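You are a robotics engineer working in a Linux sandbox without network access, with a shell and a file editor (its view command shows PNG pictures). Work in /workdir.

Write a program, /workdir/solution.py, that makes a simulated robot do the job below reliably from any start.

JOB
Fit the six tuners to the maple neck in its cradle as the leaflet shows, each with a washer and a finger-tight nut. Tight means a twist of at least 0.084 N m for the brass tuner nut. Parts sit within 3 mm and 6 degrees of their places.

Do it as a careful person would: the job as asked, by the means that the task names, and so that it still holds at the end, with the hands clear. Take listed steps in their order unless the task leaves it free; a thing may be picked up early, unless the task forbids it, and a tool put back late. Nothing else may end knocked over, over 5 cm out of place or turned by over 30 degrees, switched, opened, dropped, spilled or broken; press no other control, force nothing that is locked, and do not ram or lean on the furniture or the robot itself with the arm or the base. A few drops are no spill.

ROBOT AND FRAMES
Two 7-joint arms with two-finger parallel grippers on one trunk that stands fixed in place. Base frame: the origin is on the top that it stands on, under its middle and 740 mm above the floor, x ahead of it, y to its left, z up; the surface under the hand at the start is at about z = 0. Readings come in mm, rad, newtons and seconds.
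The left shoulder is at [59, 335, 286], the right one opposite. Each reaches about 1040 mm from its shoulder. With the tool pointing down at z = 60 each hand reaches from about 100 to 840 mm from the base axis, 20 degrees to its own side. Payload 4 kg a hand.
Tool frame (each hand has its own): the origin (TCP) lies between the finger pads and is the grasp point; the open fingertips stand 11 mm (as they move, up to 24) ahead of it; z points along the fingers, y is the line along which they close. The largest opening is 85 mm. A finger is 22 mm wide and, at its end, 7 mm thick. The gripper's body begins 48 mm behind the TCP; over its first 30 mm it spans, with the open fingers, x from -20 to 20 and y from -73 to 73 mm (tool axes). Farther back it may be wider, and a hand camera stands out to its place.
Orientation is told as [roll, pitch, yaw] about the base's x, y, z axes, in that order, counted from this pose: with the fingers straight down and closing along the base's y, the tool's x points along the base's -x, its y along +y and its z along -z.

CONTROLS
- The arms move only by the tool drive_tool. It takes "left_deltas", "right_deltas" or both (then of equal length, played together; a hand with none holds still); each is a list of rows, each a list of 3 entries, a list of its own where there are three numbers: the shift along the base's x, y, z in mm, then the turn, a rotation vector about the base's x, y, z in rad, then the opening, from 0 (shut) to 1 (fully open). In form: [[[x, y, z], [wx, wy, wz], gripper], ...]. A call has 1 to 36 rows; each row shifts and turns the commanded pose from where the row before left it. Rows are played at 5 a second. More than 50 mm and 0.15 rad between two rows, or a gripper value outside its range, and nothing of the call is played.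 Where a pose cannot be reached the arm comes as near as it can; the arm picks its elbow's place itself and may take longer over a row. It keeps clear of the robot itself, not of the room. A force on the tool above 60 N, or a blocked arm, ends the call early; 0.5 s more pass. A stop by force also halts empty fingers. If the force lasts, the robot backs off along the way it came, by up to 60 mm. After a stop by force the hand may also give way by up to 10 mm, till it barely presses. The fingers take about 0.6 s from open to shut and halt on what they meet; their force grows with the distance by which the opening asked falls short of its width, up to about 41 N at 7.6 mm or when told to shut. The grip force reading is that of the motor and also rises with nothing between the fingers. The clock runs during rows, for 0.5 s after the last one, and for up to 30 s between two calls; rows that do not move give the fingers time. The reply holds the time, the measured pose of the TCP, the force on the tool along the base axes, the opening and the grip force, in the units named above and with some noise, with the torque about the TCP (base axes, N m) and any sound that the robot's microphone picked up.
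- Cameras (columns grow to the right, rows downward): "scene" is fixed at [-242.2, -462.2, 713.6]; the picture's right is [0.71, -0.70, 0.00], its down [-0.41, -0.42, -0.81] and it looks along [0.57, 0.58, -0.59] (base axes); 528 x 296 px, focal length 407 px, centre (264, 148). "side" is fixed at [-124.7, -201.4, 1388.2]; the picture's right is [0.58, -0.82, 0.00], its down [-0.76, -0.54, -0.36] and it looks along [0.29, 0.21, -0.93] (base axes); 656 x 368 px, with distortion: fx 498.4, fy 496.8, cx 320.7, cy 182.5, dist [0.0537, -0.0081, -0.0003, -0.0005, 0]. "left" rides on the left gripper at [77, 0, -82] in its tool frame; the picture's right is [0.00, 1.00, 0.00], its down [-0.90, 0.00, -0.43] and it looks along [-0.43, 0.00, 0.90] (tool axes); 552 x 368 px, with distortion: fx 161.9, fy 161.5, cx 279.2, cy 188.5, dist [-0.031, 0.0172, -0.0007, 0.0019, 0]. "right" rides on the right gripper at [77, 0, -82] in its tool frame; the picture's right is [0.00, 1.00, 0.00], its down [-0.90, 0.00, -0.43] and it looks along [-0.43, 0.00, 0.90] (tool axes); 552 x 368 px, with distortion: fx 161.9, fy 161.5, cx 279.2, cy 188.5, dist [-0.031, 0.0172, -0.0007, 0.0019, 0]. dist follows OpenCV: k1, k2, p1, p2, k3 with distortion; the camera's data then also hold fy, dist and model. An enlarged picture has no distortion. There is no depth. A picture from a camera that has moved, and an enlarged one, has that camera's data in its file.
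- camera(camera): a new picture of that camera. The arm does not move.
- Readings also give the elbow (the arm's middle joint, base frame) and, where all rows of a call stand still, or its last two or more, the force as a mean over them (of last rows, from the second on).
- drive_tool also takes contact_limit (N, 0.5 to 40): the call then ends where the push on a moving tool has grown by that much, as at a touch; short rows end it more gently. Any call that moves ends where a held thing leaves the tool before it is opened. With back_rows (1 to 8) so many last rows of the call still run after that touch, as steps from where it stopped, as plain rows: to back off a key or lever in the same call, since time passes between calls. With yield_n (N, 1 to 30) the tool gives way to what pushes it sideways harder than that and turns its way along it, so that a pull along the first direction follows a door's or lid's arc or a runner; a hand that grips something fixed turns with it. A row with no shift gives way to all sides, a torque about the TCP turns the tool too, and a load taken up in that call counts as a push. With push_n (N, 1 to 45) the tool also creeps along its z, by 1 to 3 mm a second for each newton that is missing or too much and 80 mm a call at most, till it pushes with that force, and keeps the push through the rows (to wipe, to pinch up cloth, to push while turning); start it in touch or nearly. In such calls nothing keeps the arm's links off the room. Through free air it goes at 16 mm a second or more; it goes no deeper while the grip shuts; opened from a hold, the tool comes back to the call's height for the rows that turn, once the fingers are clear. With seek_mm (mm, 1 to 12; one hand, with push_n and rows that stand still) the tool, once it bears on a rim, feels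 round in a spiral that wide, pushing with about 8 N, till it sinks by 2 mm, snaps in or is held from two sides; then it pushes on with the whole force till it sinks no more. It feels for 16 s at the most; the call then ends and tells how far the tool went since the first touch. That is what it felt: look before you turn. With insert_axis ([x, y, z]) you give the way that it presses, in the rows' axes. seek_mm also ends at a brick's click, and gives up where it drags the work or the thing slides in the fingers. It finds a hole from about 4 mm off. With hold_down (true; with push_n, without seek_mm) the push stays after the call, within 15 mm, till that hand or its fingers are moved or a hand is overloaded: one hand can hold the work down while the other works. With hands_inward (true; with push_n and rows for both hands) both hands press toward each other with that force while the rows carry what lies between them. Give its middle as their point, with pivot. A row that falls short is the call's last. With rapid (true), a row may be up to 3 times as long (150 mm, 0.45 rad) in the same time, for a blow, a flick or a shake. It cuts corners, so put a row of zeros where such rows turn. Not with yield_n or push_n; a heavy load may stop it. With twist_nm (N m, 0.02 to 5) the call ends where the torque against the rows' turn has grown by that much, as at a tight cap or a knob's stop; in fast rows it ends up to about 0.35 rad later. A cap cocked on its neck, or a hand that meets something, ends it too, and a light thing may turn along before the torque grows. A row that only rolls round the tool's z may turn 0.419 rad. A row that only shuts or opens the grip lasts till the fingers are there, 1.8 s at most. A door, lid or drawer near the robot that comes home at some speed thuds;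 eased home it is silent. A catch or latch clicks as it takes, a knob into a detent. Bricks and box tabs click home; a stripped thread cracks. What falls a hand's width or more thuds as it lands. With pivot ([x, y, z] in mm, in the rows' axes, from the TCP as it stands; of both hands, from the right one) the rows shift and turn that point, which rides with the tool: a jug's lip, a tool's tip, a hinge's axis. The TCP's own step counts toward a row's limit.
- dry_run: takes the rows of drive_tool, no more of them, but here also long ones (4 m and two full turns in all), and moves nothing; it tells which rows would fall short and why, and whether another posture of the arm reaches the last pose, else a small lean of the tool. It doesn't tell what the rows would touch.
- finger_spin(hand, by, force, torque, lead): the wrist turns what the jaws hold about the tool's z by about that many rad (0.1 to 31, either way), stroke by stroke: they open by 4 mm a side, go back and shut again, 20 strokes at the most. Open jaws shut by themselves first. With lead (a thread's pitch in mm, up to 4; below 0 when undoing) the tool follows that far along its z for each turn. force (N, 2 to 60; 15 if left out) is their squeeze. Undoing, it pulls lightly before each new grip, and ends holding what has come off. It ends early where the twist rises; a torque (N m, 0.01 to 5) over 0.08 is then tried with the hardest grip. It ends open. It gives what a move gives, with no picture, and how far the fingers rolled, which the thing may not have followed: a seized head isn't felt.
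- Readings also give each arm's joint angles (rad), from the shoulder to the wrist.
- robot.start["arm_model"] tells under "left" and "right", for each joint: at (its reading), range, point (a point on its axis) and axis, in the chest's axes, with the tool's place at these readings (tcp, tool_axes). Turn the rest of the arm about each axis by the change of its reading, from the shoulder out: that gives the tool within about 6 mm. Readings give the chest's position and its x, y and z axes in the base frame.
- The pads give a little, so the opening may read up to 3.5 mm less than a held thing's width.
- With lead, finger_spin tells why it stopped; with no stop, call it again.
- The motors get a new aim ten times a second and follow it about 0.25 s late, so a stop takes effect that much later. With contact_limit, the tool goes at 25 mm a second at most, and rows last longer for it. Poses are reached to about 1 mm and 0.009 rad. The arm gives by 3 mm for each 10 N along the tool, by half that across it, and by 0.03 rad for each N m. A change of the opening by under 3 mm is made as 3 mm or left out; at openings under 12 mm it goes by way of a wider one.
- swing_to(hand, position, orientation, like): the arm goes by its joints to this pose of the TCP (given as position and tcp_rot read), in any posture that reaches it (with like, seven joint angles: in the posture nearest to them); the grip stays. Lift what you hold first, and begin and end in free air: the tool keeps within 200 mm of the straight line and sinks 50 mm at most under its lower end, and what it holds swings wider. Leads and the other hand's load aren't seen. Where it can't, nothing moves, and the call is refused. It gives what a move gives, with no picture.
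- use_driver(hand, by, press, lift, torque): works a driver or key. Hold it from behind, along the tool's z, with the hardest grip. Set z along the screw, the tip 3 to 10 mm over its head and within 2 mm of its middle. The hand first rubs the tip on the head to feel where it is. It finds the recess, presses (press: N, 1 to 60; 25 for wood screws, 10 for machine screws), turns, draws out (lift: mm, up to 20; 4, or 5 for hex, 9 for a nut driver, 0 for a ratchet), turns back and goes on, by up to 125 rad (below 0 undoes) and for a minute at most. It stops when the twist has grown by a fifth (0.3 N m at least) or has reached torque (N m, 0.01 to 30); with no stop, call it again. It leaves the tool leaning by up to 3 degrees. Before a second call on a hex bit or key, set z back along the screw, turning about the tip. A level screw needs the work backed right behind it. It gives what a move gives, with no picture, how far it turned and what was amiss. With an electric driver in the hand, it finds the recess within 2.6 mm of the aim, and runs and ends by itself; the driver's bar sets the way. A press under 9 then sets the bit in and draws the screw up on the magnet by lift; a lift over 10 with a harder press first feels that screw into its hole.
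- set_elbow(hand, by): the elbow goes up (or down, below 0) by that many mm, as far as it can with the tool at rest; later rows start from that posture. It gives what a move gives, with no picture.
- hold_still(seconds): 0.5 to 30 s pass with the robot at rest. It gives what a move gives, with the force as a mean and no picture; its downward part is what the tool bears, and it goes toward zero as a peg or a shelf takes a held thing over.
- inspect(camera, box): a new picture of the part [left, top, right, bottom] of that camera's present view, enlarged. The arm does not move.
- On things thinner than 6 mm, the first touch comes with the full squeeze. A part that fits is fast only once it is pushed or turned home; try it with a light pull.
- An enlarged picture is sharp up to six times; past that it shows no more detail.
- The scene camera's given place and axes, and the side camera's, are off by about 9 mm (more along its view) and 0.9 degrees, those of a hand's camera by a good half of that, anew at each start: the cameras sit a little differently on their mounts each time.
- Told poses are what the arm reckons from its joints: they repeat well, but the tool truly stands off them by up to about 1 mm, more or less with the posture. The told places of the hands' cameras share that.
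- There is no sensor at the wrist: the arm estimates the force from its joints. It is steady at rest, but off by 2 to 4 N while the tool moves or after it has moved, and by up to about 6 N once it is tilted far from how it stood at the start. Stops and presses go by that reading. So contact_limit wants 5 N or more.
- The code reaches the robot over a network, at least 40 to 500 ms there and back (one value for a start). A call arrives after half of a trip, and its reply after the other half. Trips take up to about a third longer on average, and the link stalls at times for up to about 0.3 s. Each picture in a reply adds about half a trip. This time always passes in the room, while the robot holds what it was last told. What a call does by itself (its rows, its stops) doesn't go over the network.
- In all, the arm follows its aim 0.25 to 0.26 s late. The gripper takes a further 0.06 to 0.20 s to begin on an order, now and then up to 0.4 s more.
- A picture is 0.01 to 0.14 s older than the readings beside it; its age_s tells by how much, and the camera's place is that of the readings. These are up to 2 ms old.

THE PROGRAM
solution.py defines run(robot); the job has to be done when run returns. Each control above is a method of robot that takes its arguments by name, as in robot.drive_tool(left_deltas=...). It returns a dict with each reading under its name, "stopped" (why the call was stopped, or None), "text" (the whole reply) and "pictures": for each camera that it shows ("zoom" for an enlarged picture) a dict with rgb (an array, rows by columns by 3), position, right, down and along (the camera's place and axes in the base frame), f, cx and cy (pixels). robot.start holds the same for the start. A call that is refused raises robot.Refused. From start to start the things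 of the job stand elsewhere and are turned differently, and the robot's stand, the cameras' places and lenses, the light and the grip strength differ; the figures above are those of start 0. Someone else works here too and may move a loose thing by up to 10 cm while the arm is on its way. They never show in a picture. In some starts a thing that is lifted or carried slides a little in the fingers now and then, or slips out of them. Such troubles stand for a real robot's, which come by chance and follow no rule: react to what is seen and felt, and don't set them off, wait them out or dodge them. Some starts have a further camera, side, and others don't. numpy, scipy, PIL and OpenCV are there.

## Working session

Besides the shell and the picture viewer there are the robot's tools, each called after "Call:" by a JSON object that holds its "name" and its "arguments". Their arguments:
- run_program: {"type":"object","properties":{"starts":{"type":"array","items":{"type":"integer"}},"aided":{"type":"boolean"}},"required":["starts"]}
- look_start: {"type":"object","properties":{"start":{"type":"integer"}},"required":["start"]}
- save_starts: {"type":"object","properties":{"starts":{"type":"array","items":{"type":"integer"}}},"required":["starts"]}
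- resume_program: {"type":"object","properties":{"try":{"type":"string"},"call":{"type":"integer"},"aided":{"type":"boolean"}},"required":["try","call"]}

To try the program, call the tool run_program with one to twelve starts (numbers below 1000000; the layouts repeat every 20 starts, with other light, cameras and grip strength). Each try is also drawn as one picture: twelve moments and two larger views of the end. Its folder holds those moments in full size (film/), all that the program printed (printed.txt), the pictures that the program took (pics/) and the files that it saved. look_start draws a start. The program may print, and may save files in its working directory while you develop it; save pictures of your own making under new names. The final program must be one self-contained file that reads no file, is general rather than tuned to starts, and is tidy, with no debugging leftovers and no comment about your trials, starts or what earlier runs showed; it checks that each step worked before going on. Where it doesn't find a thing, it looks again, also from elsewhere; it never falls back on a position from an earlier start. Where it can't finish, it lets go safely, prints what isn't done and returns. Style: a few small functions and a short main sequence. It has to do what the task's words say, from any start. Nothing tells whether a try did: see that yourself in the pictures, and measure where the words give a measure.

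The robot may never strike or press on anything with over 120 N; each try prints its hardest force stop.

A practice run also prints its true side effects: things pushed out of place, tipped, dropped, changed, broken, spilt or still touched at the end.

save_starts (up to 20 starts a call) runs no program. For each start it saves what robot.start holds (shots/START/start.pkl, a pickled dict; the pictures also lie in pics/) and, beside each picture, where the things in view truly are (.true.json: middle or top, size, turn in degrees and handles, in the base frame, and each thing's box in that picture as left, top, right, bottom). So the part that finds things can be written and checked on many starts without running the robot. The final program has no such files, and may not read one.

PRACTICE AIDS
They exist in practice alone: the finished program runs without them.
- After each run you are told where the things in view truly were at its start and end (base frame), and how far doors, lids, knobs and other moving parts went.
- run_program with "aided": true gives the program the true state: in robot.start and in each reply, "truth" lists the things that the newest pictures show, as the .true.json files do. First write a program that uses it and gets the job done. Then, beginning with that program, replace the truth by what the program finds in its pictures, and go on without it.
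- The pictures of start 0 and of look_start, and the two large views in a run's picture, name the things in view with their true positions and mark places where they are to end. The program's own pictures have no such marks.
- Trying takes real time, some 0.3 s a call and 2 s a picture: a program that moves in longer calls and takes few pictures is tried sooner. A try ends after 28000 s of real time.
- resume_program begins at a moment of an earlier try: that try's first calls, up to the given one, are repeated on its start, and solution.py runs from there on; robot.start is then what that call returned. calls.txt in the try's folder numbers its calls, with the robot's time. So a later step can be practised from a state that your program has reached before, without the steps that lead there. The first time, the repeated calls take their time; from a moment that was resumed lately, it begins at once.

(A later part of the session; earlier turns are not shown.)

```bash
cd /workdir; cat src/a_head.py src/b_shapes.py src/c_vision.py
```

```text
"""Fits six tuners to a guitar neck: tuners into the nest, neck over the posts, washers, nuts.

Lengths are in mm, angles in rad, and poses are 4 x 4 matrices in the base frame. Things are found
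by laying the edges of their shapes over the pictures of the hand cameras.
"""
import itertools
from collections import namedtuple
from contextlib import suppress
from functools import partial

import cv2
import numpy as np
from numpy.linalg import inv, norm
from scipy import fft, ndimage
from scipy.sparse.csgraph import dijkstra
from scipy.spatial import KDTree
from scipy.spatial.transform import Rotation

DEG = np.pi / 180
UP = np.array([0., 0., 1.])


class Trouble(Exception):
    """A step did not work out."""


# ---------------------------------------------------------------- poses

def pose(x=0., y=0., z=0., yaw=0., pitch=0., roll=0.):
    matrix = np.eye(4)
    matrix[:3, :3] = Rotation.from_euler('xyz', [roll, pitch, yaw]).as_matrix()
    matrix[:3, 3] = x, y, z
    return matrix


def place(frame, points):
    return np.asarray(points, float) @ frame[:3, :3].T + frame[:3, 3]


def moved(frame, by):
    return pose(*by) @ frame


def yaw_of(frame):
    return np.arctan2(-frame[0, 1], frame[1, 1])


def turn_between(a, b):
    return Rotation.from_matrix(b[:3, :3] @ a[:3, :3].T).as_rotvec()


def lean(frame):
    """The angle between a pose's z axis and the vertical."""
    return np.arccos(np.clip(frame[2, 2], -1, 1))


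def apart(a, b):
    """Distance between two poses, seen from above."""
    return norm(a[:2, 3] - b[:2, 3])


# ---------------------------------------------------------------- shapes
# A shape takes the eye's place in its own frame and gives its edges: pairs of close points.

def line(*corners, step=2.5):
    edges = []
    for a, b in zip(np.array(corners[:-1], float), np.array(corners[1:], float)):
        count = max(1, round(norm(b - a) / step))
        at = a + np.outer((np.arange(count) + 1) / (count + 1), b - a)
        edges.append(np.stack([at, at + .1 * (b - a) / norm(b - a)], 1))
    return np.concatenate(edges)


def flat(corners, z, step=2.5):
    return line(*[(x, y, z) for x, y in corners], step=step)


def ring(x, y, z, radius, count=16, stretch=1., squareness=2.):
    angle = (np.arange(count)[:, None] + [.5, .51]) * 2 * np.pi / count
    cos, sin = np.cos(angle), np.sin(angle)
    radius = radius / (abs(cos) ** squareness + abs(sin) ** squareness) ** (1 / squareness)
    return np.stack([x + radius * cos, y + stretch * radius * sin, z + 0 * angle], -1)


def rod(a, b, radius, eye):
    side = np.cross(np.subtract(b, a), eye - a)
    side *= radius / norm(side)
    return np.concatenate([line(a + side, b + side), line(a - side, b - side)])


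def slab(x, y, low, high, radius, bevel=0., stretch=1., squareness=2.):
    """Points on a rounded, upright solid."""
    layers = (low, radius - bevel), (low + bevel, radius), (high - bevel, radius), (high, radius - bevel)
    return np.concatenate([ring(x, y, z, size, 48, stretch, squareness)[:, 0] for z, size in layers])


def silhouette(points, eye, step=2.5):
    """The outline of a convex solid."""
    ahead = points.mean(0) - eye
    seen = (points - eye) @ np.linalg.svd(ahead[None])[2][1:].T / ((points - eye) @ ahead)[:, None]
    hull = cv2.convexHull(np.float32(1e5 * seen), returnPoints=False).ravel()
    corners = points[np.r_[hull, hull[0]]]
    run = np.r_[0, np.cumsum(norm(np.diff(corners, axis=0), axis=1))]
    at = np.arange(step / 2, run[-1], step)[:, None] + [0, .1]
    return np.stack([np.interp(at, run, column) for column in corners.T], -1)


def both_sides(edges, axis):
    return np.concatenate([edges, edges * np.where(np.arange(3) == axis, -1, 1)])


def finger_shape(eye):
    """The open fingers and the palm, in the tool frame."""
    side = [(10.93, y, z) for y, z in ((44.3, 0), (44.3, -27.03), (49.54, -27.03), (49.54, 7.23), (44.3, 7.23))]
    return both_sides(np.concatenate([
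        line(*side[:2], step=4), line(*side[1:3], step=1.3), line(*side[2:4], step=3), line(*side[3:], step=1.7),
        line((7.6, 55.77, -16), (7.6, 55.77, -26)),
        line((-10.93, 42.85, 4), (-10.93, 42.85, -26), step=3),
        line((6, 42.85, 10.4), (-6, 42.85, 10.4), step=3),
        line((10.15, 8, -49.17), (10.15, 14.5, -49.17), step=1.1)]), 1)


def nest_shape(eye):
    """The top of the blue nest; the origin is at its middle."""
    corners = [(0, -67.5), (43, -67.5)]
    for y in (-42, 0, 42):
        corners += [(43, y - 7.9), (35.5, y - 7.9), (35.5, y - 11), (12.5, y - 11), (12.5, y + 11),
                    (35.5, y + 11), (35.5, y - 1.1), (43, y - 1.1)]
    return both_sides(flat(corners + [(43, 69.5), (0, 69.5)], 0, 5), 0)


TREBLE, BASS = 1, -1  # the side of the post that the shaft lies on
SEATS = {(side, row): pose(-22 * side, 1.5 + 42 * row, -6, np.pi * (side == TREBLE))
         for side in (TREBLE, BASS) for row in (-1, 0, 1)}  # the tuners' poses in the nest
KEY = slab(35.2, 6, 3.1, 7.9, 8.83, .8, 1.205, 3.1)
HOUSING = slab(2, 1.5, 0, 11, 10.8, 1.3, .972, 20)
LID = flat([(12.2, -8.9), (12.2, 11.9), (-7.4, 11.9), (-7.4, -8.9), (12.2, -8.9)], 11, 3.5)
KNOB = slab(0, 0, 42.6, 44.7, 3, 1)
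MIDDLE = 16, 0, 15


def tuner_body(side):
    """Key, shaft and housing; the origin is under the post and x points to the key."""
    def shape(eye):
        eye = eye * [1, side, 1]
        return np.concatenate([silhouette(KEY, eye), silhouette(HOUSING, eye, 6), LID,
                               rod((15, 6, 5.6), (26, 6, 5.6), 2.25, eye)]) * [1, side, 1]
    return shape


def post_shape(eye):
    return np.concatenate([silhouette(KNOB, eye, 1.7), ring(0, 0, 44.7, 2, 8), rod((0, 0, 26), (0, 0, 33), 4, eye)])


def tuner_shape(side):
    def shape(eye):
        return np.concatenate([tuner_body(side)(eye), post_shape(eye), rod((0, 0, 13), (0, 0, 21), 4.5, eye)])
    return shape


def fallen_shape(side, face):
    """The key, the glints on the rods, and the side of the housing at y = face, if that is up."""
    def shape(eye):
        eye = eye * [1, side, 1]
        edges = [silhouette(KEY, eye, 3), rod((0, 0, 13), (0, 0, 22), 1.9, eye),
                 rod((0, 0, 23), (0, 0, 33), 3.7, eye), rod((0, 0, 34), (0, 0, 43), 1.7, eye)]
        if face:
            edges += [rod((14, 6, 5.6), (26, 6, 5.6), 1.3, eye),
                      line(*[(x, face, z) for x, z in ((-7.8, .8), (12, .8), (12, 10.2), (-7.8, 10.2), (-7.8, .8))])]
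        else:
            edges += [line((13, -4, .8), (13, -8.5, .8), (13, -8.5, 10.2), (13, 11.5, 10.2), step=2)]
        return np.concatenate(edges) * [1, side, 1]
    return shape


def resting(side, pitch, roll, twist):
    """The pose of a tuner that has come to rest at these angles, in degrees, with its middle over the origin."""
    frame = pose(pitch=pitch * DEG, roll=side * roll * DEG) @ pose(yaw=side * twist * DEG)
    lowest = place(frame, np.concatenate([KEY, HOUSING, KNOB]) * [1, side, 1])[:, 2].min()
    return moved(frame, -np.r_[place(frame, MIDDLE)[:2], lowest])


HOLES = [(x, y) for y in (-42, 0, 42) for x in (-22, 22)]
HEAD = (28, -68), (37, -59), (36.7, 2), (39, 73), (29, 81), (-12, 71), (-39, 61), (-36.7, 2), (-37, -59), (-28, -68)


def outline_shape(eye):
    """The rim of the headstock's face; the origin is amid the holes and y points to the tip."""
    return flat(HEAD, 0, 8)


def head_shape(eye):
    return np.concatenate([outline_shape(eye)] + [ring(x, y, 0, 5.1, 12) for x, y in HOLES])


def posts_shape(eye):
    """The headstock with the posts through it."""
    feet = [np.array([x, y, -25.]) for x, y in HOLES]
    return np.concatenate([outline_shape(eye)] + [post_shape(eye - foot) + foot for foot in feet])


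def neck_shape(eye):
    sides = both_sides(line((21.5, -92, 14), (27.5, -537, 14), step=10), 0)
    dots = [ring(0, y, 14, 3, 8) for y in (-175.5, -234.5, -287, -334)]
    return np.concatenate([head_shape(eye), sides] + dots)


WASHER = slab(0, 0, -1.6, 0, 8)  # the origin is on the top face, as for the nut
NUT = np.array([(7.5 * np.cos(a), 7.5 * np.sin(a), z) for z in (0, -6) for a in np.arange(7) * 60 * DEG])


def washer_shape(eye):
    return np.concatenate([silhouette(WASHER, eye, 1.8), ring(0, 0, 0, 4.35)])


def nut_shape(eye):
    return np.concatenate([silhouette(NUT, eye, 2.5), line(*NUT[:7]), ring(0, 0, 0, 4.35)])


def standing_nut_shape(eye):
    """A nut that stands on a flat; the origin is on the upper flat and x runs along the bore."""
    corners = (NUT[:, [2, 0, 1]] + (3, 0, -6.5)) * (1.15, 1, 1)
    return np.concatenate([silhouette(corners, eye, 1.5)] + [line(*corners[[i, i + 7]], step=1) for i in (1, 2)])


def corner_shape(spread, span):
    """Two edges that run from the origin to either side of x, spread apart by that angle each."""
    return lambda eye: both_sides(line(*np.outer(span, (np.cos(spread), np.sin(spread), 0)), step=span[1] / 30), 1)


def rack_shape(eye):
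    """The six washers and six nuts on their pegs; the origin is amid them."""
    pegs = itertools.product(((-21, 0, 8), (21, 4.4, 6.9)), range(-100, 101, 40))
    return np.concatenate([ring(x, y, z, radius, 10) for (x, z, rim), y in pegs for radius in (rim, 4.35)])

# ---------------------------------------------------------------- seeing

FAINT = .05  # an edge this steep, in log brightness per pixel, counts half
Sighting = namedtuple('Sighting', 'score pose shape')


def score_of(sighting):
    return sighting.score


def camera_pose(picture):
    matrix = pose(*picture['position'])
    axes = np.column_stack([picture['right'], picture['down'], picture['along']])
    matrix[:3, :3] = Rotation.from_matrix(axes).as_matrix()
    return matrix


class View:
    """An undistorted picture with the pose of its camera."""

    def __init__(self, picture, camera):
        self.camera = camera
        self.focal, self.centre = picture['f'], np.array([picture['cx'], picture['cy']]) - .5
        self.image = np.log(picture['rgb'].astype(np.float32) + 20)
        self.free = np.pad(np.ones(np.subtract(self.image.shape[:2], 6), np.uint8), 3)

    def hide(self, frame, *spans):
        """Leaves out what lies behind a box."""
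        corners = self.pixels(frame, list(itertools.product(*spans))).astype(np.int32)
        cv2.fillConvexPoly(self.free, cv2.convexHull(corners), 0)

    def eye(self, frame):
        return place(inv(frame), self.camera[:3, 3])

    def pixels(self, frame, points):
        ahead = place(inv(self.camera) @ frame, points)
        return self.centre + self.focal * ahead[..., :2] / np.maximum(ahead[..., 2:], 1)

    def shows(self, pixels):
        cells = np.clip(pixels, 0, np.subtract(self.free.shape[::-1], 1)).astype(int)
        return self.free[cells[..., 1], cells[..., 0]] > 0

    def colours(self, pixels):
        return cv2.remap(self.image, pixels.astype(np.float32), None, cv2.INTER_LINEAR,
                         borderMode=cv2.BORDER_REPLICATE)


def edge_field(view, frame, ticks):
    """Edges on the frame's xy plane, as complex numbers of twice their normal's angle."""
    fine = np.add.outer(ticks, np.array([-.25, .25]) * (ticks[1] - ticks[0])).ravel()
    pixels = view.pixels(frame, np.stack(np.meshgrid(fine, fine, 0.), -1)[:, :, 0])
    image = cv2.resize(view.colours(pixels), (len(ticks),) * 2, interpolation=cv2.INTER_AREA)
    slope = (cv2.Sobel(image, -1, 1, 0) + 1j * cv2.Sobel(image, -1, 0, 1)) / 8
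    field = (slope ** 2).sum(2) * view.shows(pixels[::2, ::2])
    return ndimage.gaussian_filter(field / (abs(field) + FAINT ** 2), .7).astype(np.complex64)


def search(view, guesses, frame, reach, count=1):
    """Slides each guess (shape, pose) over the frame's xy plane; gives the best matches."""
    eye, outlines = view.eye(frame), []
    grain = max(.7, min(1.3, reach / 25))
    for shape, guess in guesses:
        edges = place(inv(frame) @ guess, shape(view.eye(guess)))
        outlines.append((eye + (edges - eye) * eye[2] / (eye[2] - edges[..., 2:]))[..., :2])
    size = fft.next_fast_len(2 * int((reach + max(abs(o).max() for o in outlines)) / grain) + 4)
    ticks = (np.arange(size) - size // 2) * grain
    field = fft.fft2(edge_field(view, frame, ticks))
    best, winner = np.zeros((size, size)), np.zeros((size, size), int)
    for index, outline in enumerate(outlines):
        stamp = np.zeros((size, size), np.complex64)
        cells = np.round(outline[:, 0] / grain).astype(int)
        normal = (outline[:, 1] - outline[:, 0]) @ [1j, -1]
        np.add.at(stamp, (cells[:, 1], cells[:, 0]), (normal / abs(normal)) ** 2 / len(cells))
        score = fft.ifft2(field * fft.fft2(stamp).conj()).real
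        winner[score > best] = index
        best = np.maximum(best, score)
    best[np.hypot(*np.meshgrid(ticks, ticks)) > reach] = 0
    rows, columns = np.nonzero((best == ndimage.maximum_filter(best, int(12 / grain))) & (best > 0))
    found = []
    for i in np.argsort(-best[rows, columns])[:count]:
        shape, guess = guesses[winner[rows[i], columns[i]]]
        shift = frame[:3, :2] @ ticks[[columns[i], rows[i]]]
        found.append(Sighting(best[rows[i], columns[i]], moved(guess, shift), shape))
    return found


def nearby_edges(view, pixels, blur):
    """For each edge of a shape: its normal, the way to the picture's edge and how clear that is."""
    along = pixels[:, 1] - pixels[:, 0]
    along /= norm(along, axis=1, keepdims=True) + 1e-9
    normal = along[:, ::-1] * [-1, 1]
    steps = np.arange(-np.ceil(3 * blur) - 1, np.ceil(3 * blur) + 1.1, .5)
    across = pixels[:, :1] + normal[:, None] * steps[:, None]
    profiles = np.array([view.colours(across + k * along[:, None]) for k in (-1.5, 0, 1.5)])
    slope = ((profiles[:, :, 2:] - profiles[:, :, :-2]).mean(0) ** 2).sum(2)
    askew = ((profiles[2] - profiles[0])[:, 2:-2] ** 2).sum(2)
    peak = (slope[:, 1:-1] >= slope[:, :-2]) & (slope[:, 1:-1] > slope[:, 2:])
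    strength = slope[:, 1:-1] / (slope[:, 1:-1] + askew / 4 + FAINT ** 2)
    weight = peak * strength ** 2 * np.exp(-.5 * (steps[2:-2] / blur) ** 2)
    offset = weight @ steps[2:-2] / (weight.sum(1) + 1e-9)
    return normal, offset, weight.max(1) * view.shows(pixels[:, 0])


def fit(views, shape, start, spread, slack=1.5):
    """Refines a pose in one or more pictures; spread tells how far x, y, z, yaw, pitch and roll may be off."""
    change, probes = np.zeros(6), np.diag([.1, .1, .1, .001, .001, .001])
    for coarseness in np.r_[np.linspace(1, 0, 8), 0, 0, 0]:
        frame, matrix, vector, scores = start @ pose(*change), np.eye(6), np.zeros(6), []
        for view in views:
            edges = shape(view.eye(frame))
            scale = view.focal / norm(view.eye(frame) - edges[:, 0].mean(0))
            blur = max(1, .2 * scale) ** (1 - coarseness) * max(1, slack * scale) ** coarseness
            pixels = view.pixels(frame, edges)
            normal, offset, weight = nearby_edges(view, pixels, blur)
            shifts = [view.pixels(start @ pose(*change + p), edges[:, 0]) - pixels[:, 0] for p in probes]
            slopes = (np.array(shifts) * normal).sum(2).T / probes.diagonal()
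            weighted = (slopes * spread).T * weight / blur ** 2
            matrix += weighted @ (slopes * spread)
            vector += weighted @ (offset + slopes @ change)
            scores.append(weight.sum() / max(view.shows(pixels[:, 0]).sum(), .6 * len(weight)))
        change = spread * np.linalg.solve(matrix, vector)
    return Sighting(np.mean(scores), start @ pose(*change), shape)
```

```bash
cd /workdir; cat src/d_arm.py src/e_bench.py
```

```text
# ---------------------------------------------------------------- the arms

FULL = 85.      # widest opening
WRIST = 310.    # the wrist joint lies this far behind the TCP
UPPER_ARM, FOREARM = 421., 315.
CRUISE = 112.   # a TCP this high clears everything on the mat
FLIP = pose(pitch=np.pi)
HEADINGS = np.arange(24) * 15 * DEG
HULL = np.array([  # balls round the hand: x, y, z, radius
    (0, 30, -45, 22), (0, -30, -45, 22), (0, 0, -90, 45), (84, 0, -92, 32),
    (35, 0, -165, 55), (0, 0, -230, 50), (0, 0, -300, 55)], float)


def fingertips(width):
    """How far the fingertips lie ahead of the TCP."""
    return np.sqrt(56.5 ** 2 - (width / 2 - 5.5) ** 2) - 32.5


def tool(tip, heading, tilt=0., width=11.):
    """The pose with the fingertips at tip. The camera looks along heading; tilt leans the wrist that way."""
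    return pose(*tip, heading, tilt) @ FLIP @ pose(z=-fingertips(width))


def tilt_of(frame):
    return np.arcsin(frame[2, 0])


def straight(a, b, stride=40.):
    shift, turn = b[:3, 3] - a[:3, 3], turn_between(a, b)
    count = int(max(norm(shift) / stride, norm(turn) / .13)) + 1
    path = []
    for share in np.arange(1, count + 1) / count:
        path.append(moved(a, share * shift))
        path[-1][:3, :3] = Rotation.from_rotvec(share * turn).as_matrix() @ a[:3, :3]
    return path


def hide_hand(view, hand, width):
    gap, tip = width / 2, fingertips(width)
    for side in (-1, 1):
        view.hide(hand, (-11.5, 11.5), (side * gap, side * (gap + 7.5)), (tip - 3, tip - 38))
        view.hide(hand, (-9, 9), (side * (gap + 1), side * (gap + 14)), (tip - 11, tip - 45))
        view.hide(hand, (-14, 14), (side * (gap + 1), side * 70), (tip - 42, -70))
    view.hide(hand, (-20, 20), (-70, 70), (-48, -70))


class Arm:
    """One arm with its gripper and its camera."""

    def __init__(self, bench, side):
        self.bench, self.side, start = bench, side, bench.robot.start
        self.model, self.lens = start['arm_model'][side], start['pictures'][side]
        self.joints = np.add(start['chest position'], self.model['point'])
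        self.shoulder = np.r_[self.joints[0, :2], self.joints[1, 2]]
        self.mount = inv(self.pose) @ camera_pose(self.lens)
        self.home, self.aim, self.opening = self.pose, self.pose, FULL
        self.outward = np.sign(self.shoulder[1])

    def reading(self, name):
        return self.bench.readings[f'{self.side}_{name}']

    @property
    def pose(self):
        return pose(*self.reading('position'), *self.reading('tcp_rot')[::-1]) @ FLIP

    @property
    def width(self):
        return self.reading('gripper_width')

    def rows(self, path):
        return [[list(b[:3, 3] - a[:3, 3]), list(turn_between(a, b)), self.opening / FULL]
                for a, b in zip([self.aim] + path, path)]

    def polar(self, frame):
        """The wrist's distance and bearing from the foot, the height, the heading off that bearing, tilt and roll."""
        x, y, _ = place(frame, (0, 0, -WRIST)) - self.shoulder
        bearing, heading = np.arctan2(y, x), np.arctan2(-frame[1, 0], -frame[0, 0])
        return np.array([np.hypot(x, y), bearing, frame[2, 3], (heading - bearing) % (2 * np.pi),
                         tilt_of(frame), np.arctan2(frame[2, 1], -frame[2, 2])])

    def unpolar(self, distance, bearing, height, heading=np.pi, tilt=0., roll=0.):
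        frame = pose(0, 0, 0, bearing + heading, tilt, roll) @ FLIP
        wrist = self.shoulder[:2] + distance * np.array([np.cos(bearing), np.sin(bearing)])
        return moved(frame, (*wrist + WRIST * frame[:2, 2], height))

    def strain(self, frame):
        """By how many mm a pose is out of reach or too near to something; 0 if it is fine."""
        distance, bearing, _, heading, *_ = self.polar(frame)
        height = place(frame, (0, 0, -WRIST))[2] - self.shoulder[2]
        reach = np.hypot(distance, height)
        folded = np.clip((reach ** 2 + FOREARM ** 2 - UPPER_ARM ** 2) / (2 * reach * FOREARM), -1, 1)
        forearm = pose(yaw=bearing, pitch=np.arccos(folded) - np.arctan2(height, distance))
        _, sideways, upward = frame[:3, 2] @ forearm[:3, :3]
        bent_back = 100 * (upward + .1 - .4 * abs(sideways))  # there the wrist would flip over
        twisted = 100 * (abs(heading - np.pi) - 165 * DEG)
        balls = place(frame, HULL[:, :3])
        gap = min(np.minimum(self.bench.gaps(balls), balls[:, 2]) - HULL[:, 3])
        return sum(max(0, over) for over in (252 - reach, reach - 720, 170 - distance, bent_back, twisted, -gap))

    def arc(self, a, b, bulge):
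        """The steps from a to b, both given as polar, that go round the arm's foot."""
        half = min(abs(b[1] - a[1]) / 2, 1.3)
        for count in itertools.count(1):
            path = []
            for share in np.linspace(0, 1, count + 1):
                at = a + share * (b - a)
                chord = at[0] * np.cos(half) / np.cos((2 * share - 1) * half)
                at[0] = max(chord, min(a[0], b[0], 260)) + bulge * np.sin(np.pi * share)
                path.append(self.unpolar(*at))
            if all(norm((v - u)[:3, 3]) < 45 and norm(turn_between(u, v)) < .14 for u, v in zip(path, path[1:])):
                return path[1:]

    def way(self, start, goal):
        """A way up, over everything and down to goal. If need be, the hand goes upright in between."""
        ways = []
        for height, bulge in itertools.product((CRUISE, 160, 220, 280), (0, 90)):
            a, b = (self.polar(moved(end, UP * max(0, height - end[2, 3]))) for end in (start, goal))
            over = self.arc(a, b, bulge)
            if height > CRUISE and norm([a[4:], b[4:]]) > .1:
                first, last = np.r_[a[:4], 0, 0], np.r_[b[:4], 0, 0]
                upright = self.arc(a, first, 0) + self.arc(first, last, bulge) + self.arc(last, b, 0)
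                over = min(over, upright, key=self.strain_along)
            ways.append((self.strain_along(over), straight(start, self.unpolar(*a)) + over + straight(over[-1], goal)))
            if ways[-1][0] == 0:
                break
        return min(ways, key=lambda way: way[0])[1]

    def strain_along(self, path):
        return sum(map(self.strain, path))

    def may_reach(self, *stops):
        return not any(self.strain(stop) or self.strain(moved(stop, UP * max(0, CRUISE - stop[2, 3])))
                       for stop in stops)

    def reaches(self, *stops, then=()):
        """Whether the hand can travel to these poses in turn; the robot is asked, too."""
        if not self.may_reach(*stops):
            return False
        self.bench.use(self)
        while not self.rehearse([self.way(a, b) for a, b in zip((self.aim, *stops), stops)] + [then]):
            if not self.wound_up(.5):
                return False
            self.unwind()
        return True

    def rehearse(self, ways):
        path = [step for way in ways for step in way[::-(len(way) * len(ways) // 34 + 1)][::-1]]
        with suppress(Trouble):
            reply = self.bench.call('dry_run', **{f'{self.side}_deltas': self.rows(path)})
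            return not any('short' in name for name in reply)
        return False

    def travel(self, goal):
        """Goes up, over everything and down to goal; straight there if that is nearly overhead."""
        if self.miss(moved(goal, UP * (self.aim - goal)[2, 3])) > 6:
            above = moved(goal, UP * max(0, CRUISE - goal[2, 3]))
            self.drive(self.way(self.aim, above))
            if self.wound_up() or self.miss(above) > 6:
                self.unwind()
                self.drive(self.way(self.aim, above))
            if self.miss(above) > 12:
                raise Trouble(f'the {self.side} hand did not get to its place')
        if self.miss(goal) > 1.4:
            self.move(goal)

    def wound_up(self, limit=2.):
        """Whether the shoulder is near its end, or the upper arm or forearm is rolled past limit."""
        return (np.abs(self.reading('joint angles')[:5:2]) > (2.5, limit, limit)).any()

    def pose_at(self, angles):
        """Where the tool is at these joint angles."""
        frame = np.eye(4)
        for point, axis, turn in zip(self.joints, self.model['axis'], angles - self.model['at']):
            spin = pose(*point)
            spin[:3, :3] = Rotation.from_rotvec(np.multiply(axis, turn)).as_matrix()
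            frame = frame @ spin @ pose(*-point)
        return frame @ self.home

    def swing(self, angles):
        goal = self.pose_at(angles)
        self.bench.readings = self.bench.call(
            'swing_to', hand=self.side, position=list(goal[:3, 3]), like=list(angles),
            orientation=list(Rotation.from_matrix((goal @ FLIP)[:3, :3]).as_euler('xyz')))
        self.aim = self.pose
        print('   ', self.reading('joint angles'), self.miss(goal))  #D

    def unwind(self):
        """Swings to a plain posture in small steps, well out to the side where there is room for it."""
        bearing = self.outward * 80 * DEG
        plain = np.array([-bearing, .4, 0, 1.4, 0, 1.35, 0])
        for stride in (.5, .4, .3):
            print('UNWIND', self.reading('joint angles'))  #D
            self.drive(self.way(self.aim, self.unpolar(480, bearing, 280)))
            wound = np.array(self.reading('joint angles'))
            for angles in np.linspace(wound, plain, int(abs(plain - wound).max() / stride) + 2)[1:]:
                with suppress(Trouble):
                    self.swing(angles)
            if not self.wound_up(.5):
                return
        raise Trouble(f'the {self.side} arm cannot be unwound')

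    def miss(self, goal):
        """How far the hand is off a pose; 0.01 rad count as 1 mm."""
        return max(norm((goal - self.pose)[:3, 3]), 100 * norm(turn_between(self.pose, goal)))

    def move(self, goal, stride=40.):
        self.drive(straight(self.aim, goal, stride))
        self.settle(goal)

    def settle(self, goal):
        """Makes up for a small lag; a large one means that the arm was held up."""
        if self.miss(goal) > 12:
            raise Trouble(f'the {self.side} hand did not get to its place')
        if self.miss(goal) > 1.4:
            self.aim = self.pose
            self.drive(straight(self.aim, goal))

    def drive(self, path, **options):
        return self.bench.drive({self: path}, **options)

    def feel(self, goal, limit=7):
        """Goes slowly to goal, or till it meets something; gives how far short of goal it ends."""
        self.drive(straight(self.aim, goal, 1.4), contact_limit=limit)
        return norm((self.pose - goal)[:3, 3])

    def grip(self, opening):
        self.opening = opening
        self.drive([self.aim])

    def rise(self, by):
        self.move(moved(self.aim, UP * by))

    def view(self, point, size):
        """An enlarged picture that shows size mm round point."""
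        camera, lens = self.pose @ self.mount, self.lens
        ahead = place(inv(camera), point)
        frame = np.array(lens['rgb'].shape[1::-1])
        half = np.clip(lens['f'] * size / 2 / ahead[2] / frame[1], 1 / 12, 1 / 2) * frame
        middle = np.clip(lens['f'] * ahead[:2] / ahead[2] + (lens['cx'], lens['cy']), half, frame - half)
        view = View(self.picture([*middle - half, *middle + half]), camera)
        hide_hand(view, self.pose, self.width)
        return view

    def picture(self, box):
        return self.bench.call('inspect', camera=self.side, box=[int(b) for b in box])['pictures']['zoom']

    def calibrate(self):
        """Finds how the camera truly sits, from the look of the open fingers."""
        x, y = self.lens['cx'], self.lens['cy']
        view = View(self.picture([x - 135, y - 1, x + 135, y + 179]), np.eye(4))
        to_camera = inv(self.mount)

        def shape(eye):
            return place(to_camera, finger_shape(eye))

        starts = [search(view, [(shape, pose(z=z))], pose(z=95), 14)[0] for z in range(-24, 26, 2)]
        best = max((fit([view], shape, start.pose, np.array([4, 4, 4, .012, .012, .012]), 2)
                    for start in sorted(starts, key=score_of)[-6:]), key=score_of)
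        if best.score > .75:
            self.mount = self.mount @ inv(best.pose)
        return best.score > .75

    def park(self, distance=330.):
        self.travel(self.unpolar(distance, self.outward * 65 * DEG, 230))


# ---------------------------------------------------------------- the bench

COLUMN = 58.  # radius of the robot's columns, with room to spare
MAST = -40., 0., 900.  # the top of the one that carries its head
# boxes round the things, each in its own frame: lowest corner, highest corner
CRADLE = ((-43, -545, -20), (43, 89, -11.5)), ((-43, -68, -20), (43, 70, 0)), ((-43, -530, -20), (43, -468, 14))
NECK = ((-37, -86, -40), (37, 81, 0)), ((-28, -540, -40), (28, -86, 14))
RACK = [((-37.5, -125, -22), (37.5, 125, -10))] + [
    ((x - 7, y - 7, -22), (x + 7, y + 7, 4.4)) for x in (-21, 21) for y in range(-100, 101, 40)]
NEXT_BENCH = ((-225, 440, -20), (900, 1500, 150)), ((240, 440, -20), (900, 1500, 480))  # as seen from the nest
TUNER = ((-4.5, -4.5, -14), (4.5, 4.5, 45)), ((-8, -16, -14), (44, 16, 12))


class Bench:
    """The robot and what it has found out about the things in front of it."""

    def __init__(self, robot):
        self.robot, self.readings = robot, robot.start
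        self.left, self.right = self.arms = Arm(self, 'left'), Arm(self, 'right')
        self.latest = self.left  # the arm that was last put to work
        self.nest = self.neck = self.rack = None
        self.loose, self.seated = [], {}
        self.leaflet = 420., np.inf  # where its foot is, and how far it runs to the left

    def call(self, control, **details):
        try:
            return getattr(self.robot, control)(**details)
        except self.robot.Refused as refusal:
            raise Trouble(f'the robot refused a call ({refusal})') from None

    def boxes(self):
        """What stands on the mat, as (pose, lowest corner, highest corner)."""
        things = [(tuner, TUNER) for tuner in [found.pose for found in self.loose] + list(self.seated.values())]
        if self.nest is not None:
            things += [(self.nest, CRADLE), (self.neck, NECK), (self.rack, RACK), (pose(*self.nest[:3, 3]), NEXT_BENCH)]
        return [(frame, *box) for frame, parts in things for box in parts]

    def gaps(self, points, level=-np.inf):
        """The distance from each point to the nearest thing that stands on the bench, higher than level."""
        x, y, z = np.transpose(points)
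        foot, end = self.leaflet
        gaps = [foot + 160 - x, np.hypot(np.maximum(foot + .38 * z - x, 0), np.maximum(y - end, 0))]
        for top in (self.left.shoulder, self.right.shoulder, MAST):
            gaps.append(norm([x - top[0], y - top[1], np.maximum(z - top[2], 0)], axis=0) - COLUMN)
        boxes = [(frame, low, high) for frame, low, high in self.boxes() if frame[2, 3] + high[2] > level]
        if boxes:
            frames, low, high = (np.array(column)[:, None] for column in zip(*boxes))
            within = (points - frames[..., :3, 3]) @ frames[:, 0, :3, :3]
            gaps.extend(norm(within - np.clip(within, low, high), axis=2))
        return np.min(gaps, 0)

    def bare_spots(self, near):
        """Bare places on the left part of the mat, the nearest first."""
        spots = place(self.nest, list(itertools.product(range(-210, 300, 30), range(-90, 301, 30), [-10])))
        spots = spots[(self.gaps(spots) > 50) & (spots[:, 0] > 0)] * [1, 1, 0]
        return sorted(spots, key=lambda spot: norm(spot - near))

    def drive(self, paths, **options):
        """Plays a path for each arm; gives the reason if that was stopped."""
        for first in range(0, len(next(iter(paths.values()))), 36):
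            rows = {f'{arm.side}_deltas': arm.rows(path[first:first + 36]) for arm, path in paths.items()}
            self.readings = self.call('drive_tool', **rows, **options)
            stopped, held_up = self.readings['stopped'], False
            for arm, path in paths.items():
                arm.aim = path[first:first + 36][-1]
                if stopped or arm.miss(arm.aim) > 5:
                    arm.aim, held_up = arm.pose, True
            if stopped and 'left the tool' in stopped:
                raise Trouble('a part slipped out of the fingers')
            if held_up:
                return stopped

    def shift(self, arms, by, stride=40., **options):
        way = straight(pose(), pose(*by), stride)
        return self.drive({arm: [step @ arm.aim for step in way] for arm in arms}, **options)

    def use(self, arm):
        """Takes the other arm out of the way."""
        for other in self.arms:
            if other is not arm and other.outward * other.polar(other.aim)[1] < 60 * DEG:
                other.park()
        self.latest = arm
        return arm


def cheapest(options, cost, works):
    """The cheapest of the options that work, or None."""
    return next(filter(works, sorted(options, key=cost)), None)


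def look(arm, point, height, size, heading=None):
    """Takes a picture of point from about straight above, with the TCP at height."""
    def over(heading, tilt):
        frame = tool((0, 0, 0), heading, tilt)
        frame[2, 3] = height
        eye = (frame @ arm.mount)[:3, 3]
        return moved(frame, (*(point - eye - frame[:3, 2] * (point - eye)[2] / frame[2, 2])[:2], 0))

    def cost(frame):
        turn = abs(arm.polar(frame) - arm.polar(arm.aim))[3] if heading is None else -np.cos(yaw_of(frame) - heading)
        return 7 * abs(tilt_of(frame)) + turn

    frame = cheapest([over(h, t * DEG) for h in HEADINGS for t in (0, -15, 15, -30, 30)], cost, arm.may_reach)
    if frame is None:
        raise Trouble('a place on the mat cannot be looked at')
    arm.bench.use(arm).travel(frame)
    return arm.view(point, size)


def plan(bench, thing, grips, goals, arms=None):
    """The arm, the grip and the goal for taking a thing to one of the goals, or None."""
    def cost(option):
        arm, grip = option
        room = bench.gaps(place(thing @ grip, [(0, -20, 14), (0, 20, 14)]), thing[2, 3]).min()
        return 4 * lean(thing @ grip @ FLIP) + .5 * np.cos(yaw_of(grip)) + max(0, 12 - room) + (arm is bench.right)

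    for arm, grip in sorted(itertools.product(arms or bench.arms, grips), key=cost):
        if arm.may_reach(thing @ grip):
            for goal in itertools.islice((goal for goal in goals if arm.may_reach(goal @ grip)), 2):
                if arm.reaches(thing @ grip, goal @ grip):
                    return arm, grip, goal


def clear_away(arm):
    """Takes a held part to just over a bare place on the mat."""
    grip = moved(arm.aim, UP * 75 - arm.aim[:3, 3])
    goals = (pose(*spot, yaw) @ grip for spot in arm.bench.bare_spots(arm.aim[:3, 3]) for yaw in HEADINGS[::6])
    for goal in itertools.islice(filter(arm.may_reach, goals), 4):
        with suppress(Trouble):
            return arm.travel(goal)


def let_go(bench):
    """Sets down what the hands hold, a small part on the bare mat, and raises them."""
    holders = [arm for arm in bench.arms if arm.opening == 0 and arm.width > 2]
    for arm in holders:
        if arm.width < 30:
            clear_away(arm)
    with suppress(Trouble):
        if holders:
            bench.shift(holders, UP * (15 - min(arm.aim[2, 3] for arm in holders)), 3, contact_limit=8)
    for arm in bench.arms:
        arm.opening = min(max(arm.opening, arm.width + 12), FULL)
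    bench.drive({arm: [arm.aim] for arm in bench.arms})
    for arm in bench.arms:
        arm.drive(straight(arm.aim, moved(arm.aim, UP * max(0, CRUISE - arm.aim[2, 3]))))


def succeeds(step, bench, *details):
    """Tries a step; if there is trouble, it says so and frees the hands."""
    try:
        step(bench, *details)
        return True
    except Trouble as trouble:
        print(f'Setback: {trouble}.')
        print('#', bench.robot.n, bench.readings['t'])  #D
        let_go(bench)
        return False
```

```bash
cd /workdir; cat src/f_find.py src/g_tuners.py
```

```text
# ---------------------------------------------------------------- finding things

ON_MAT = np.array([3, 3, 0, .1, 0, 0])  # how far a fit may go from its start
NEARLY = np.array([2, 2, 1, .005, 0, 0])
UPRIGHT = np.array([2, 2, .2, .1, .003, .003])
FREELY = np.array([3, 3, 3, .1, .1, .1])
BODIES = {tuner_body(side): side for side in (TREBLE, BASS)}
TUNERS = {side: tuner_shape(side) for side in (TREBLE, BASS)}
CELLS = [np.array([x, y, 7.]) for x in range(-20, 600, 130) for y in range(-130, 1000, 130)]
CORNERS = list(itertools.product((-70, 70), (-70, 70), [0]))  # of a cell
LOOKS = None, 2., 4.  # the headings from which to look: the handiest, then others


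def turned(frame, degrees):
    return [frame @ pose(yaw=angle * DEG) for angle in degrees]


def find(view, shape, guesses, reach=9., spread=NEARLY, others=()):
    """The best match for a shape within reach of the guessed poses; other pictures may help to refine it."""
    level = pose(*place(guesses[0], shape(view.eye(guesses[0]))[:, 0]).mean(0))
    found = search(view, [(shape, guess) for guess in guesses], level, reach)
    return fit([view, *others], shape, found[0].pose, spread) if found else Sighting(0, guesses[0], shape)


def find_tuners(view, point, reach, count=1):
    """Upright tuners within reach of point."""
    level = pose(*point[:2], 7)
    guesses = [(body, guess @ pose(-18, 0, -7)) for body in BODIES for guess in turned(level, range(0, 360, 6))]
    found = [fit([view], TUNERS[BODIES[match.shape]], match.pose, ON_MAT)
             for match in search(view, guesses, level, reach, count) if match.score > .33]
    return sorted(found, key=score_of, reverse=True)


def sweep(arm, start, heading):
    """Looks the mat over, outward from start; yields each cell with a picture of it."""
    cells = [cell for cell in CELLS if 70 < norm((cell - arm.shoulder)[:2]) < 720]
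    while cells:
        first = min(cells, key=lambda cell: norm(cell[:2] - start[:2]))
        near = [cell for cell in cells if norm(cell - first) < 200]
        shown = [first]
        with suppress(Trouble):
            view = look(arm, (first + 2 * np.mean(near, 0)) / 3, 275, 400, heading)
            shown += [cell for cell in cells if cell is not first and view.shows(view.pixels(pose(*cell), CORNERS)).all()]
            yield from ((cell, view) for cell in shown)
        cells = [cell for cell in cells if not any(cell is other for other in shown)]


def better(old, new, least):
    return new if new.score > (old.score if old else least) else old


def survey(bench):
    """Finds the nest, the neck, the rack and the tuners."""
    nest = neck = rack = None
    for heading in LOOKS:
        for cell, view in sweep(bench.left, np.array([250., 0.]), heading):
            nest = better(nest, find(view, nest_shape, turned(pose(*cell[:2], 20), range(-12, 13, 3)), 95, ON_MAT), .6)
            neck = better(neck, find(view, head_shape, turned(pose(*cell[:2], 14.5), range(-30, 31, 3)), 95, ON_MAT), .7)
            rack = better(rack, find(view, rack_shape, turned(pose(*cell[:2], 21.6), range(-14, 15)), 95, ON_MAT), .6)
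            note_tuners(bench, find_tuners(view, cell, 95, 3))
        if nest and neck and rack and len(bench.loose) >= 6:
            bench.nest, bench.neck, bench.rack = nest.pose, neck.pose, rack.pose
            bench.leaflet = neck.pose[0, 3] + 58, nest.pose[1, 3] + 70
            return
    raise Trouble('the cradle, the neck, the rack or a tuner is not to be seen')


def find_again(bench, name, shape, frames, size):
    """Finds a large thing afresh near one of the frames, from high up and then from right over it."""
    bench.left.opening = FULL
    for heading in LOOKS:
        with suppress(Trouble):
            view = look(bench.left, frames[0][:3, 3], 275, 480, heading)
            rough = max((find(view, shape, turned(frame, np.arange(-42, 43, 1.5)), 125, ON_MAT) for frame in frames),
                        key=score_of)
            view = look(bench.left, rough.pose[:3, 3], 220, size, heading)
            spread = ON_MAT if rough.pose[2, 3] == frames[0][2, 3] else 2 * FREELY
            seen = find(view, shape, turned(rough.pose, (-1, 0, 1)), 50, spread)
            print('   again %.2f %.2f' % (rough.score, seen.score), six(seen.pose))  #D
            if seen.score > .6:
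                return seen.pose
    raise Trouble(f'the {name} is not to be seen')


def look_twice(arm, point, size):
    """Two close pictures of point, from over it and from one side, so that heights can be told."""
    first = look(arm, point, 110, size)
    sides = [moved(arm.aim, arm.aim[:3, :2] @ by * [1, 1, 0]) for by in ((70, 0), (30, 60), (30, -60), (-50, 0))]
    arm.travel(next(filter(arm.may_reach, sides), arm.aim))
    return first, arm.view(point, size)


def hunt(bench, near, spot, size):
    """Looks for a lost part, outward from near. spot gives the matches within some reach of a point in pictures."""
    arm = bench.left
    arm.opening = FULL
    cells = [np.array([x, y, 0]) + (*near[:2], 10) for x in range(-780, 781, 130) for y in range(-780, 781, 130)]
    cells = [cell for cell in cells if -200 < cell[0] < bench.leaflet[0] + 110 and cell[1] < bench.nest[1, 3] + 420
             and norm((cell - arm.shoulder)[:2]) < 740]
    for heading, cell in itertools.product((None, 2.), sorted(cells, key=lambda cell: norm(cell[:2] - near[:2]))):
        with suppress(Trouble):
            for rough in spot([look(arm, cell, 200, 240, heading)], cell, 95):
                point = middle_of(rough)
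                close = spot(look_twice(arm, point, size), point, 15)
                print('   hunt %.2f' % rough.score, six(rough.pose), *['%.2f %s' % (c.score, six(c.pose)) for c in close[:1]])  #D
                if close:
                    return close[0]
    raise Trouble('a part is lost')


def middle_of(sighting):
    return place(sighting.pose, sighting.shape(np.array([50., 60., 200.]))[:, 0].mean(0))


def distinct(sightings, least, distance=25.):
    """The good sightings, best first, and of those in one place only the best."""
    best = []
    for seen in sorted(sightings, key=score_of, reverse=True):
        if seen.score > least and all(norm(middle_of(seen) - middle_of(other)) > distance for other in best):
            best.append(seen)
    return best


def note_tuners(bench, sightings):
    for new in sightings:
        twins = [old for old in bench.loose if apart(old.pose @ pose(18), new.pose @ pose(18)) < 22]
        if new.score > max([.54] + [old.score for old in twins]):
            bench.loose = [old for old in bench.loose if not any(old is twin for twin in twins)] + [new]



# ---------------------------------------------------------------- tuners

POST_OPENING = 26.
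POST_GRIPS = [tool((0, 0, 13 + 11 * abs(np.sin(tilt * DEG))), heading, tilt * DEG)
              for heading in HEADINGS for tilt in (0, 9, -9, 15, -15, 21, -21, 27, -27, 33, -33)]
SEATING_GRIPS = [grip for grip in POST_GRIPS if np.cos(yaw_of(grip)) < .3]  # the camera sees the key
RESTS = (12, 0, 90, 0), (12, 0, 100, 0), (-9, 0, -90, -6.5), (-9, 0, -107, -4), (0, -90, 0, 0), (0, -100, 0, 0)
FALLEN = [(fallen_shape(side, face), resting(side, *angles)) for side in (TREBLE, BASS) for face, *angles in RESTS]
STANDING = [(body, resting(side, 0, 0, 0)) for body, side in BODIES.items()]
NUDGES = [(0, 0), (.6, 0), (0, .7), (0, -.7), (-.7, 0), (.8, .8), (.8, -.8), (-.8, .8), (-.8, -.8), (1.4, 0)]


def stands_at(tuner, goal):
    """Whether a sighting shows the tuner upright at goal."""
    ends = [(0, 0, 0), (0, 0, 45), (35, 0, 0)]
    return tuner.score > .5 and norm(place(tuner.pose, ends) - place(goal, ends), axis=1).max() < 3.3


def sight_tuner(view, shape, guess, others=()):
    """A closer look at a tuner that may lean."""
    leans = [(0, 0), (.25, 0), (-.25, 0), (0, .25), (0, -.25)]
    found = [find(view, shape, [guess @ pose(0, 0, 12, 0, *by) @ pose(z=-12)], 9, FREELY, others) for by in leans]
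    return max(found, key=lambda seen: seen.score - .15 * lean(inv(guess) @ seen.pose))


def sight_held(view, shape, guess):
    """A look at a tuner in the fingers, which may have slid."""
    kept, slid = find(view, shape, [guess], 9, UPRIGHT), sight_tuner(view, shape, guess)
    return slid if slid.score > kept.score + .06 else kept


def refine_tuner(views, match, floor):
    """Fits a matched tuner. On the mat it can only slide and turn; on a thing it may lie any way."""
    shape = TUNERS[BODIES[match.shape]] if match.shape in BODIES else match.shape
    if floor and match.shape in BODIES:
        return sight_tuner(views[0], shape, match.pose, views[1:])
    if floor:
        return fit(views, shape, match.pose, FREELY, 2.5)
    up = match.pose[2, :3] ** 2
    seen = fit(views, shape, match.pose, np.r_[3 * (1 - up), .1 * up[::-1]], 2)
    return seen._replace(score=seen.score + .06)


def spot_tuners(bench, views, point, reach):
    """Tuners near point that are not yet known, standing or fallen, on the mat or on something."""
    known = [tuner.pose for tuner in bench.loose] + list(bench.seated.values())
    parts = pose(2, 0, 5.5), pose(35, 0, 5.5)  # the housing and the key

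    def is_new(seen):
        return all(apart(seen.pose @ a, tuner @ b) > 12 for tuner in known for a in parts for b in parts)

    found = []
    for (shape, rest), floor in itertools.product(STANDING + FALLEN, (0, 6, 18)):
        level = pose(*point[:2], floor)
        guesses = [(shape, guess @ rest) for guess in turned(level, range(0, 360, 8))]
        for match in list(filter(is_new, search(views[0], guesses, moved(level, UP * 10), reach, 8)))[:2]:
            if match.score > .25 and (floor == 0 or bench.gaps([middle_of(match)])[0] < 22):
                found.append(refine_tuner(views, match, floor))
    return distinct(filter(is_new, found), .48)


def count_tuners(bench, near):
    """Checks which pockets are filled, and looks for the tuners that are missing."""
    bench.left.opening = FULL
    view = look(bench.left, bench.nest[:3, 3], 130, 170)
    nest = find(view, nest_shape, [bench.nest], 9, ON_MAT)
    if nest.score > .4:
        bench.nest = nest.pose
    bench.seated = {key: pocket for key, pocket in pockets(bench).items()
                    if stands_at(sight_tuner(view, TUNERS[key[0]], pocket), pocket)}
    print('count: nest %.2f' % nest.score, list(bench.seated), len(bench.loose))  #D
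    while len(bench.seated) + len(bench.loose) < 6:
        tuner = hunt(bench, near, partial(spot_tuners, bench), 110)
        filled = {key: pocket for key, pocket in pockets(bench).items()
                  if tuner.shape is TUNERS[key[0]] and stands_at(tuner, pocket)}
        bench.seated.update(filled)
        bench.loose += [] if filled else [tuner]


def pockets(bench):
    return {key: bench.nest @ seat for key, seat in SEATS.items()}


def take_tuner(arm, tuner, grip):
    """Grips the tuner by its post; gives its pose in the hand."""
    arm.opening = POST_OPENING
    arm.bench.use(arm).travel(moved(tuner.pose @ grip, UP * 45))
    on_mat = abs(tuner.pose[2, 3]) + lean(tuner.pose) < .01
    seen = tuner
    if tuner.shape in TUNERS.values():
        seen = find(arm.view(place(tuner.pose, MIDDLE), 90), tuner.shape, [tuner.pose], 12, ON_MAT if on_mat else NEARLY)
    print('   pick %.2f' % seen.score, six(inv(tuner.pose) @ seen.pose))  #D
    if seen.score < .3:
        raise Trouble('a tuner is not where it was')
    goal = seen.pose @ grip
    arm.move(moved(goal, UP * 36))
    if arm.drive(straight(arm.aim, goal, 4 if on_mat else 1.4), contact_limit=10) and arm.pose[2, 3] > goal[2, 3] + 5:
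        raise Trouble('the fingers met something beside a tuner')
    held = inv(arm.pose) @ seen.pose
    arm.grip(0)
    print('   width', arm.width)  #D
    if not 3.5 < arm.width < 11:
        raise Trouble('the fingers missed a tuner')
    return held


def seat_tuner(arm, shape, held, pocket):
    """Carries the tuner to its pocket and lowers it in."""
    bench, aim = arm.bench, pocket
    arm.travel(moved(pocket @ inv(held), UP * 12))
    for nudge in NUDGES:
        view = arm.view(pocket[:3, 3], 130)
        seen = sight_held(view, shape, arm.pose @ held)
        nest = find(view, nest_shape, [bench.nest])
        print('   in hand %.2f' % seen.score, six(inv(arm.pose @ held) @ seen.pose), 'nest %.2f' % nest.score, six(inv(bench.nest) @ nest.pose)[:3])  #D
        if seen.score < .28:
            raise Trouble('a tuner has slid in the fingers')
        held = inv(arm.pose) @ seen.pose
        if nest.score > .4:
            aim = nest.pose @ inv(bench.nest) @ pocket
        arm.move(aim @ pose(*nudge, 9) @ inv(held))
        short = arm.feel(aim @ pose(*nudge, -2) @ inv(held))
        print('   short %.1f' % short)  #D
        if short < 4.8:
            break
        arm.rise(6)
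    else:
        raise Trouble('a tuner does not go into its pocket')
    arm.grip(POST_OPENING)
    arm.rise(45)
    seen = sight_tuner(arm.view(place(pocket, MIDDLE), 90), shape, aim)
    print('   set %.2f' % seen.score, six(inv(aim) @ seen.pose))  #D
    if not stands_at(seen, aim):
        raise Trouble('a tuner does not stand in its pocket')


def fetch(bench, tuner):
    """Grabs a tuner by its housing, any way round, and leaves it where there is more room."""
    housing = pose(*place(tuner.pose, (2, 0, 5.5)))
    grips = [moved(grip, UP * -17) for grip in POST_GRIPS]
    roomy = [spot for spot in bench.bare_spots(housing[:3, 3]) if norm((spot - bench.left.shoulder)[:2]) > 270]
    chosen = plan(bench, housing, grips, [pose(*spot[:2], 22, yaw) for spot in roomy for yaw in HEADINGS[::3]])
    if not chosen:
        raise Trouble('a tuner is out of reach')
    arm, grip, goal = chosen
    print('fetch', six(tuner.pose), arm.side, tsix(housing @ grip), '->', tsix(goal @ grip))  #D
    arm.opening = 42
    bench.use(arm).travel(moved(housing @ grip, UP * 45))
    arm.feel(housing @ grip)
    arm.grip(0)
    arm.travel(moved(goal @ grip, UP * 20))
    arm.feel(moved(goal @ grip, UP * -15))
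    arm.grip(50)
    arm.rise(45)


def restand(bench, tuner, grips, goals):
    """Stands the tuner at one of the goals on the mat."""
    chosen = plan(bench, tuner.pose, grips, goals)
    if not chosen:
        return fetch(bench, tuner)
    arm, grip, goal = chosen
    print('restand', six(tuner.pose), arm.side, tsix(tuner.pose @ grip), '->', tsix(goal @ grip))  #D
    aim = goal @ inv(take_tuner(arm, tuner, grip))
    arm.travel(moved(aim, UP * 12))
    print('   short %.1f' % arm.feel(moved(aim, UP * -6)))  #D
    arm.feel(moved(aim, UP * -6))  #F
    arm.grip(POST_OPENING)
    arm.rise(45)


def set_upright(bench, tuner):
    """Takes a fallen tuner across its post, and tips it up till it drops onto its base."""
    post = tuner.pose[:3, 2]
    bearing = np.arctan2(post[1], post[0])
    grips = [inv(tuner.pose) @ tool(place(tuner.pose, (0, 0, 16 + 11 * np.cos(tilt))) + UP * (11 * np.sin(tilt) - 7),
                                    bearing + np.pi * (way < 0), way * tilt)
             for tilt in np.arange(0, 61, 10) * DEG for way in (1, -1)]
    tipped = pose(pitch=15 * DEG - lean(tuner.pose)) @ pose(yaw=-bearing) @ tuner.pose
    tipped[:3, 3] = UP * 3
    spots = bench.bare_spots(tuner.pose[:3, 3])
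    restand(bench, tuner, grips, [pose(*spot, bearing + yaw) @ tipped for spot in spots[::2] for yaw in HEADINGS[::2]])


def stopovers(bench, goals):
    """Places on the mat from which a tuner can be taken to one of the goals."""
    seatings = [(arm, grip) for grip in sorted(SEATING_GRIPS, key=lambda grip: abs(tilt_of(grip)))
                for arm in bench.arms if any(arm.may_reach(goal @ grip) for goal in goals)][:8]
    stops = [pose(*spot, yaw) for spot in bench.bare_spots(bench.nest[:3, 3])[:60] for yaw in HEADINGS[::4]]
    return [stop for stop in stops if sum(arm.may_reach(stop @ grip) for arm, grip in seatings) > len(seatings) / 2]


def fit_tuner(bench, tuner):
    """Takes the tuner to a pocket, or else to where it can be gripped better."""
    if tuner.shape not in TUNERS.values():
        return set_upright(bench, tuner)
    free = {key: pocket for key, pocket in pockets(bench).items()
            if tuner.shape is TUNERS[key[0]] and key not in bench.seated}
    chosen = plan(bench, tuner.pose, SEATING_GRIPS, free.values())
    if not chosen:
        return restand(bench, tuner, POST_GRIPS, stopovers(bench, free.values()))
    arm, grip, pocket = chosen
    print('tuner', six(tuner.pose)[:4], arm.side, tsix(grip)[3:5], six(pocket)[:4])  #D
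    seat_tuner(arm, tuner.shape, take_tuner(arm, tuner, grip), pocket)
    bench.seated.update({key: pocket for key in free if free[key] is pocket})


def fit_tuners(bench):
    count_tuners(bench, bench.nest[:3, 3])
    for _ in range(18):
        if len(bench.seated) == 6:
            return
        bench.loose.sort(key=lambda tuner: (tuner.shape in TUNERS.values(), apart(tuner.pose, bench.nest)))
        succeeds(fit_tuner, bench, bench.loose.pop(0))
        if len(bench.seated) + len(bench.loose) < 6 or not bench.loose:
            count_tuners(bench, bench.latest.aim[:3, 3])
    raise Trouble('a tuner cannot be brought into its pocket')
```

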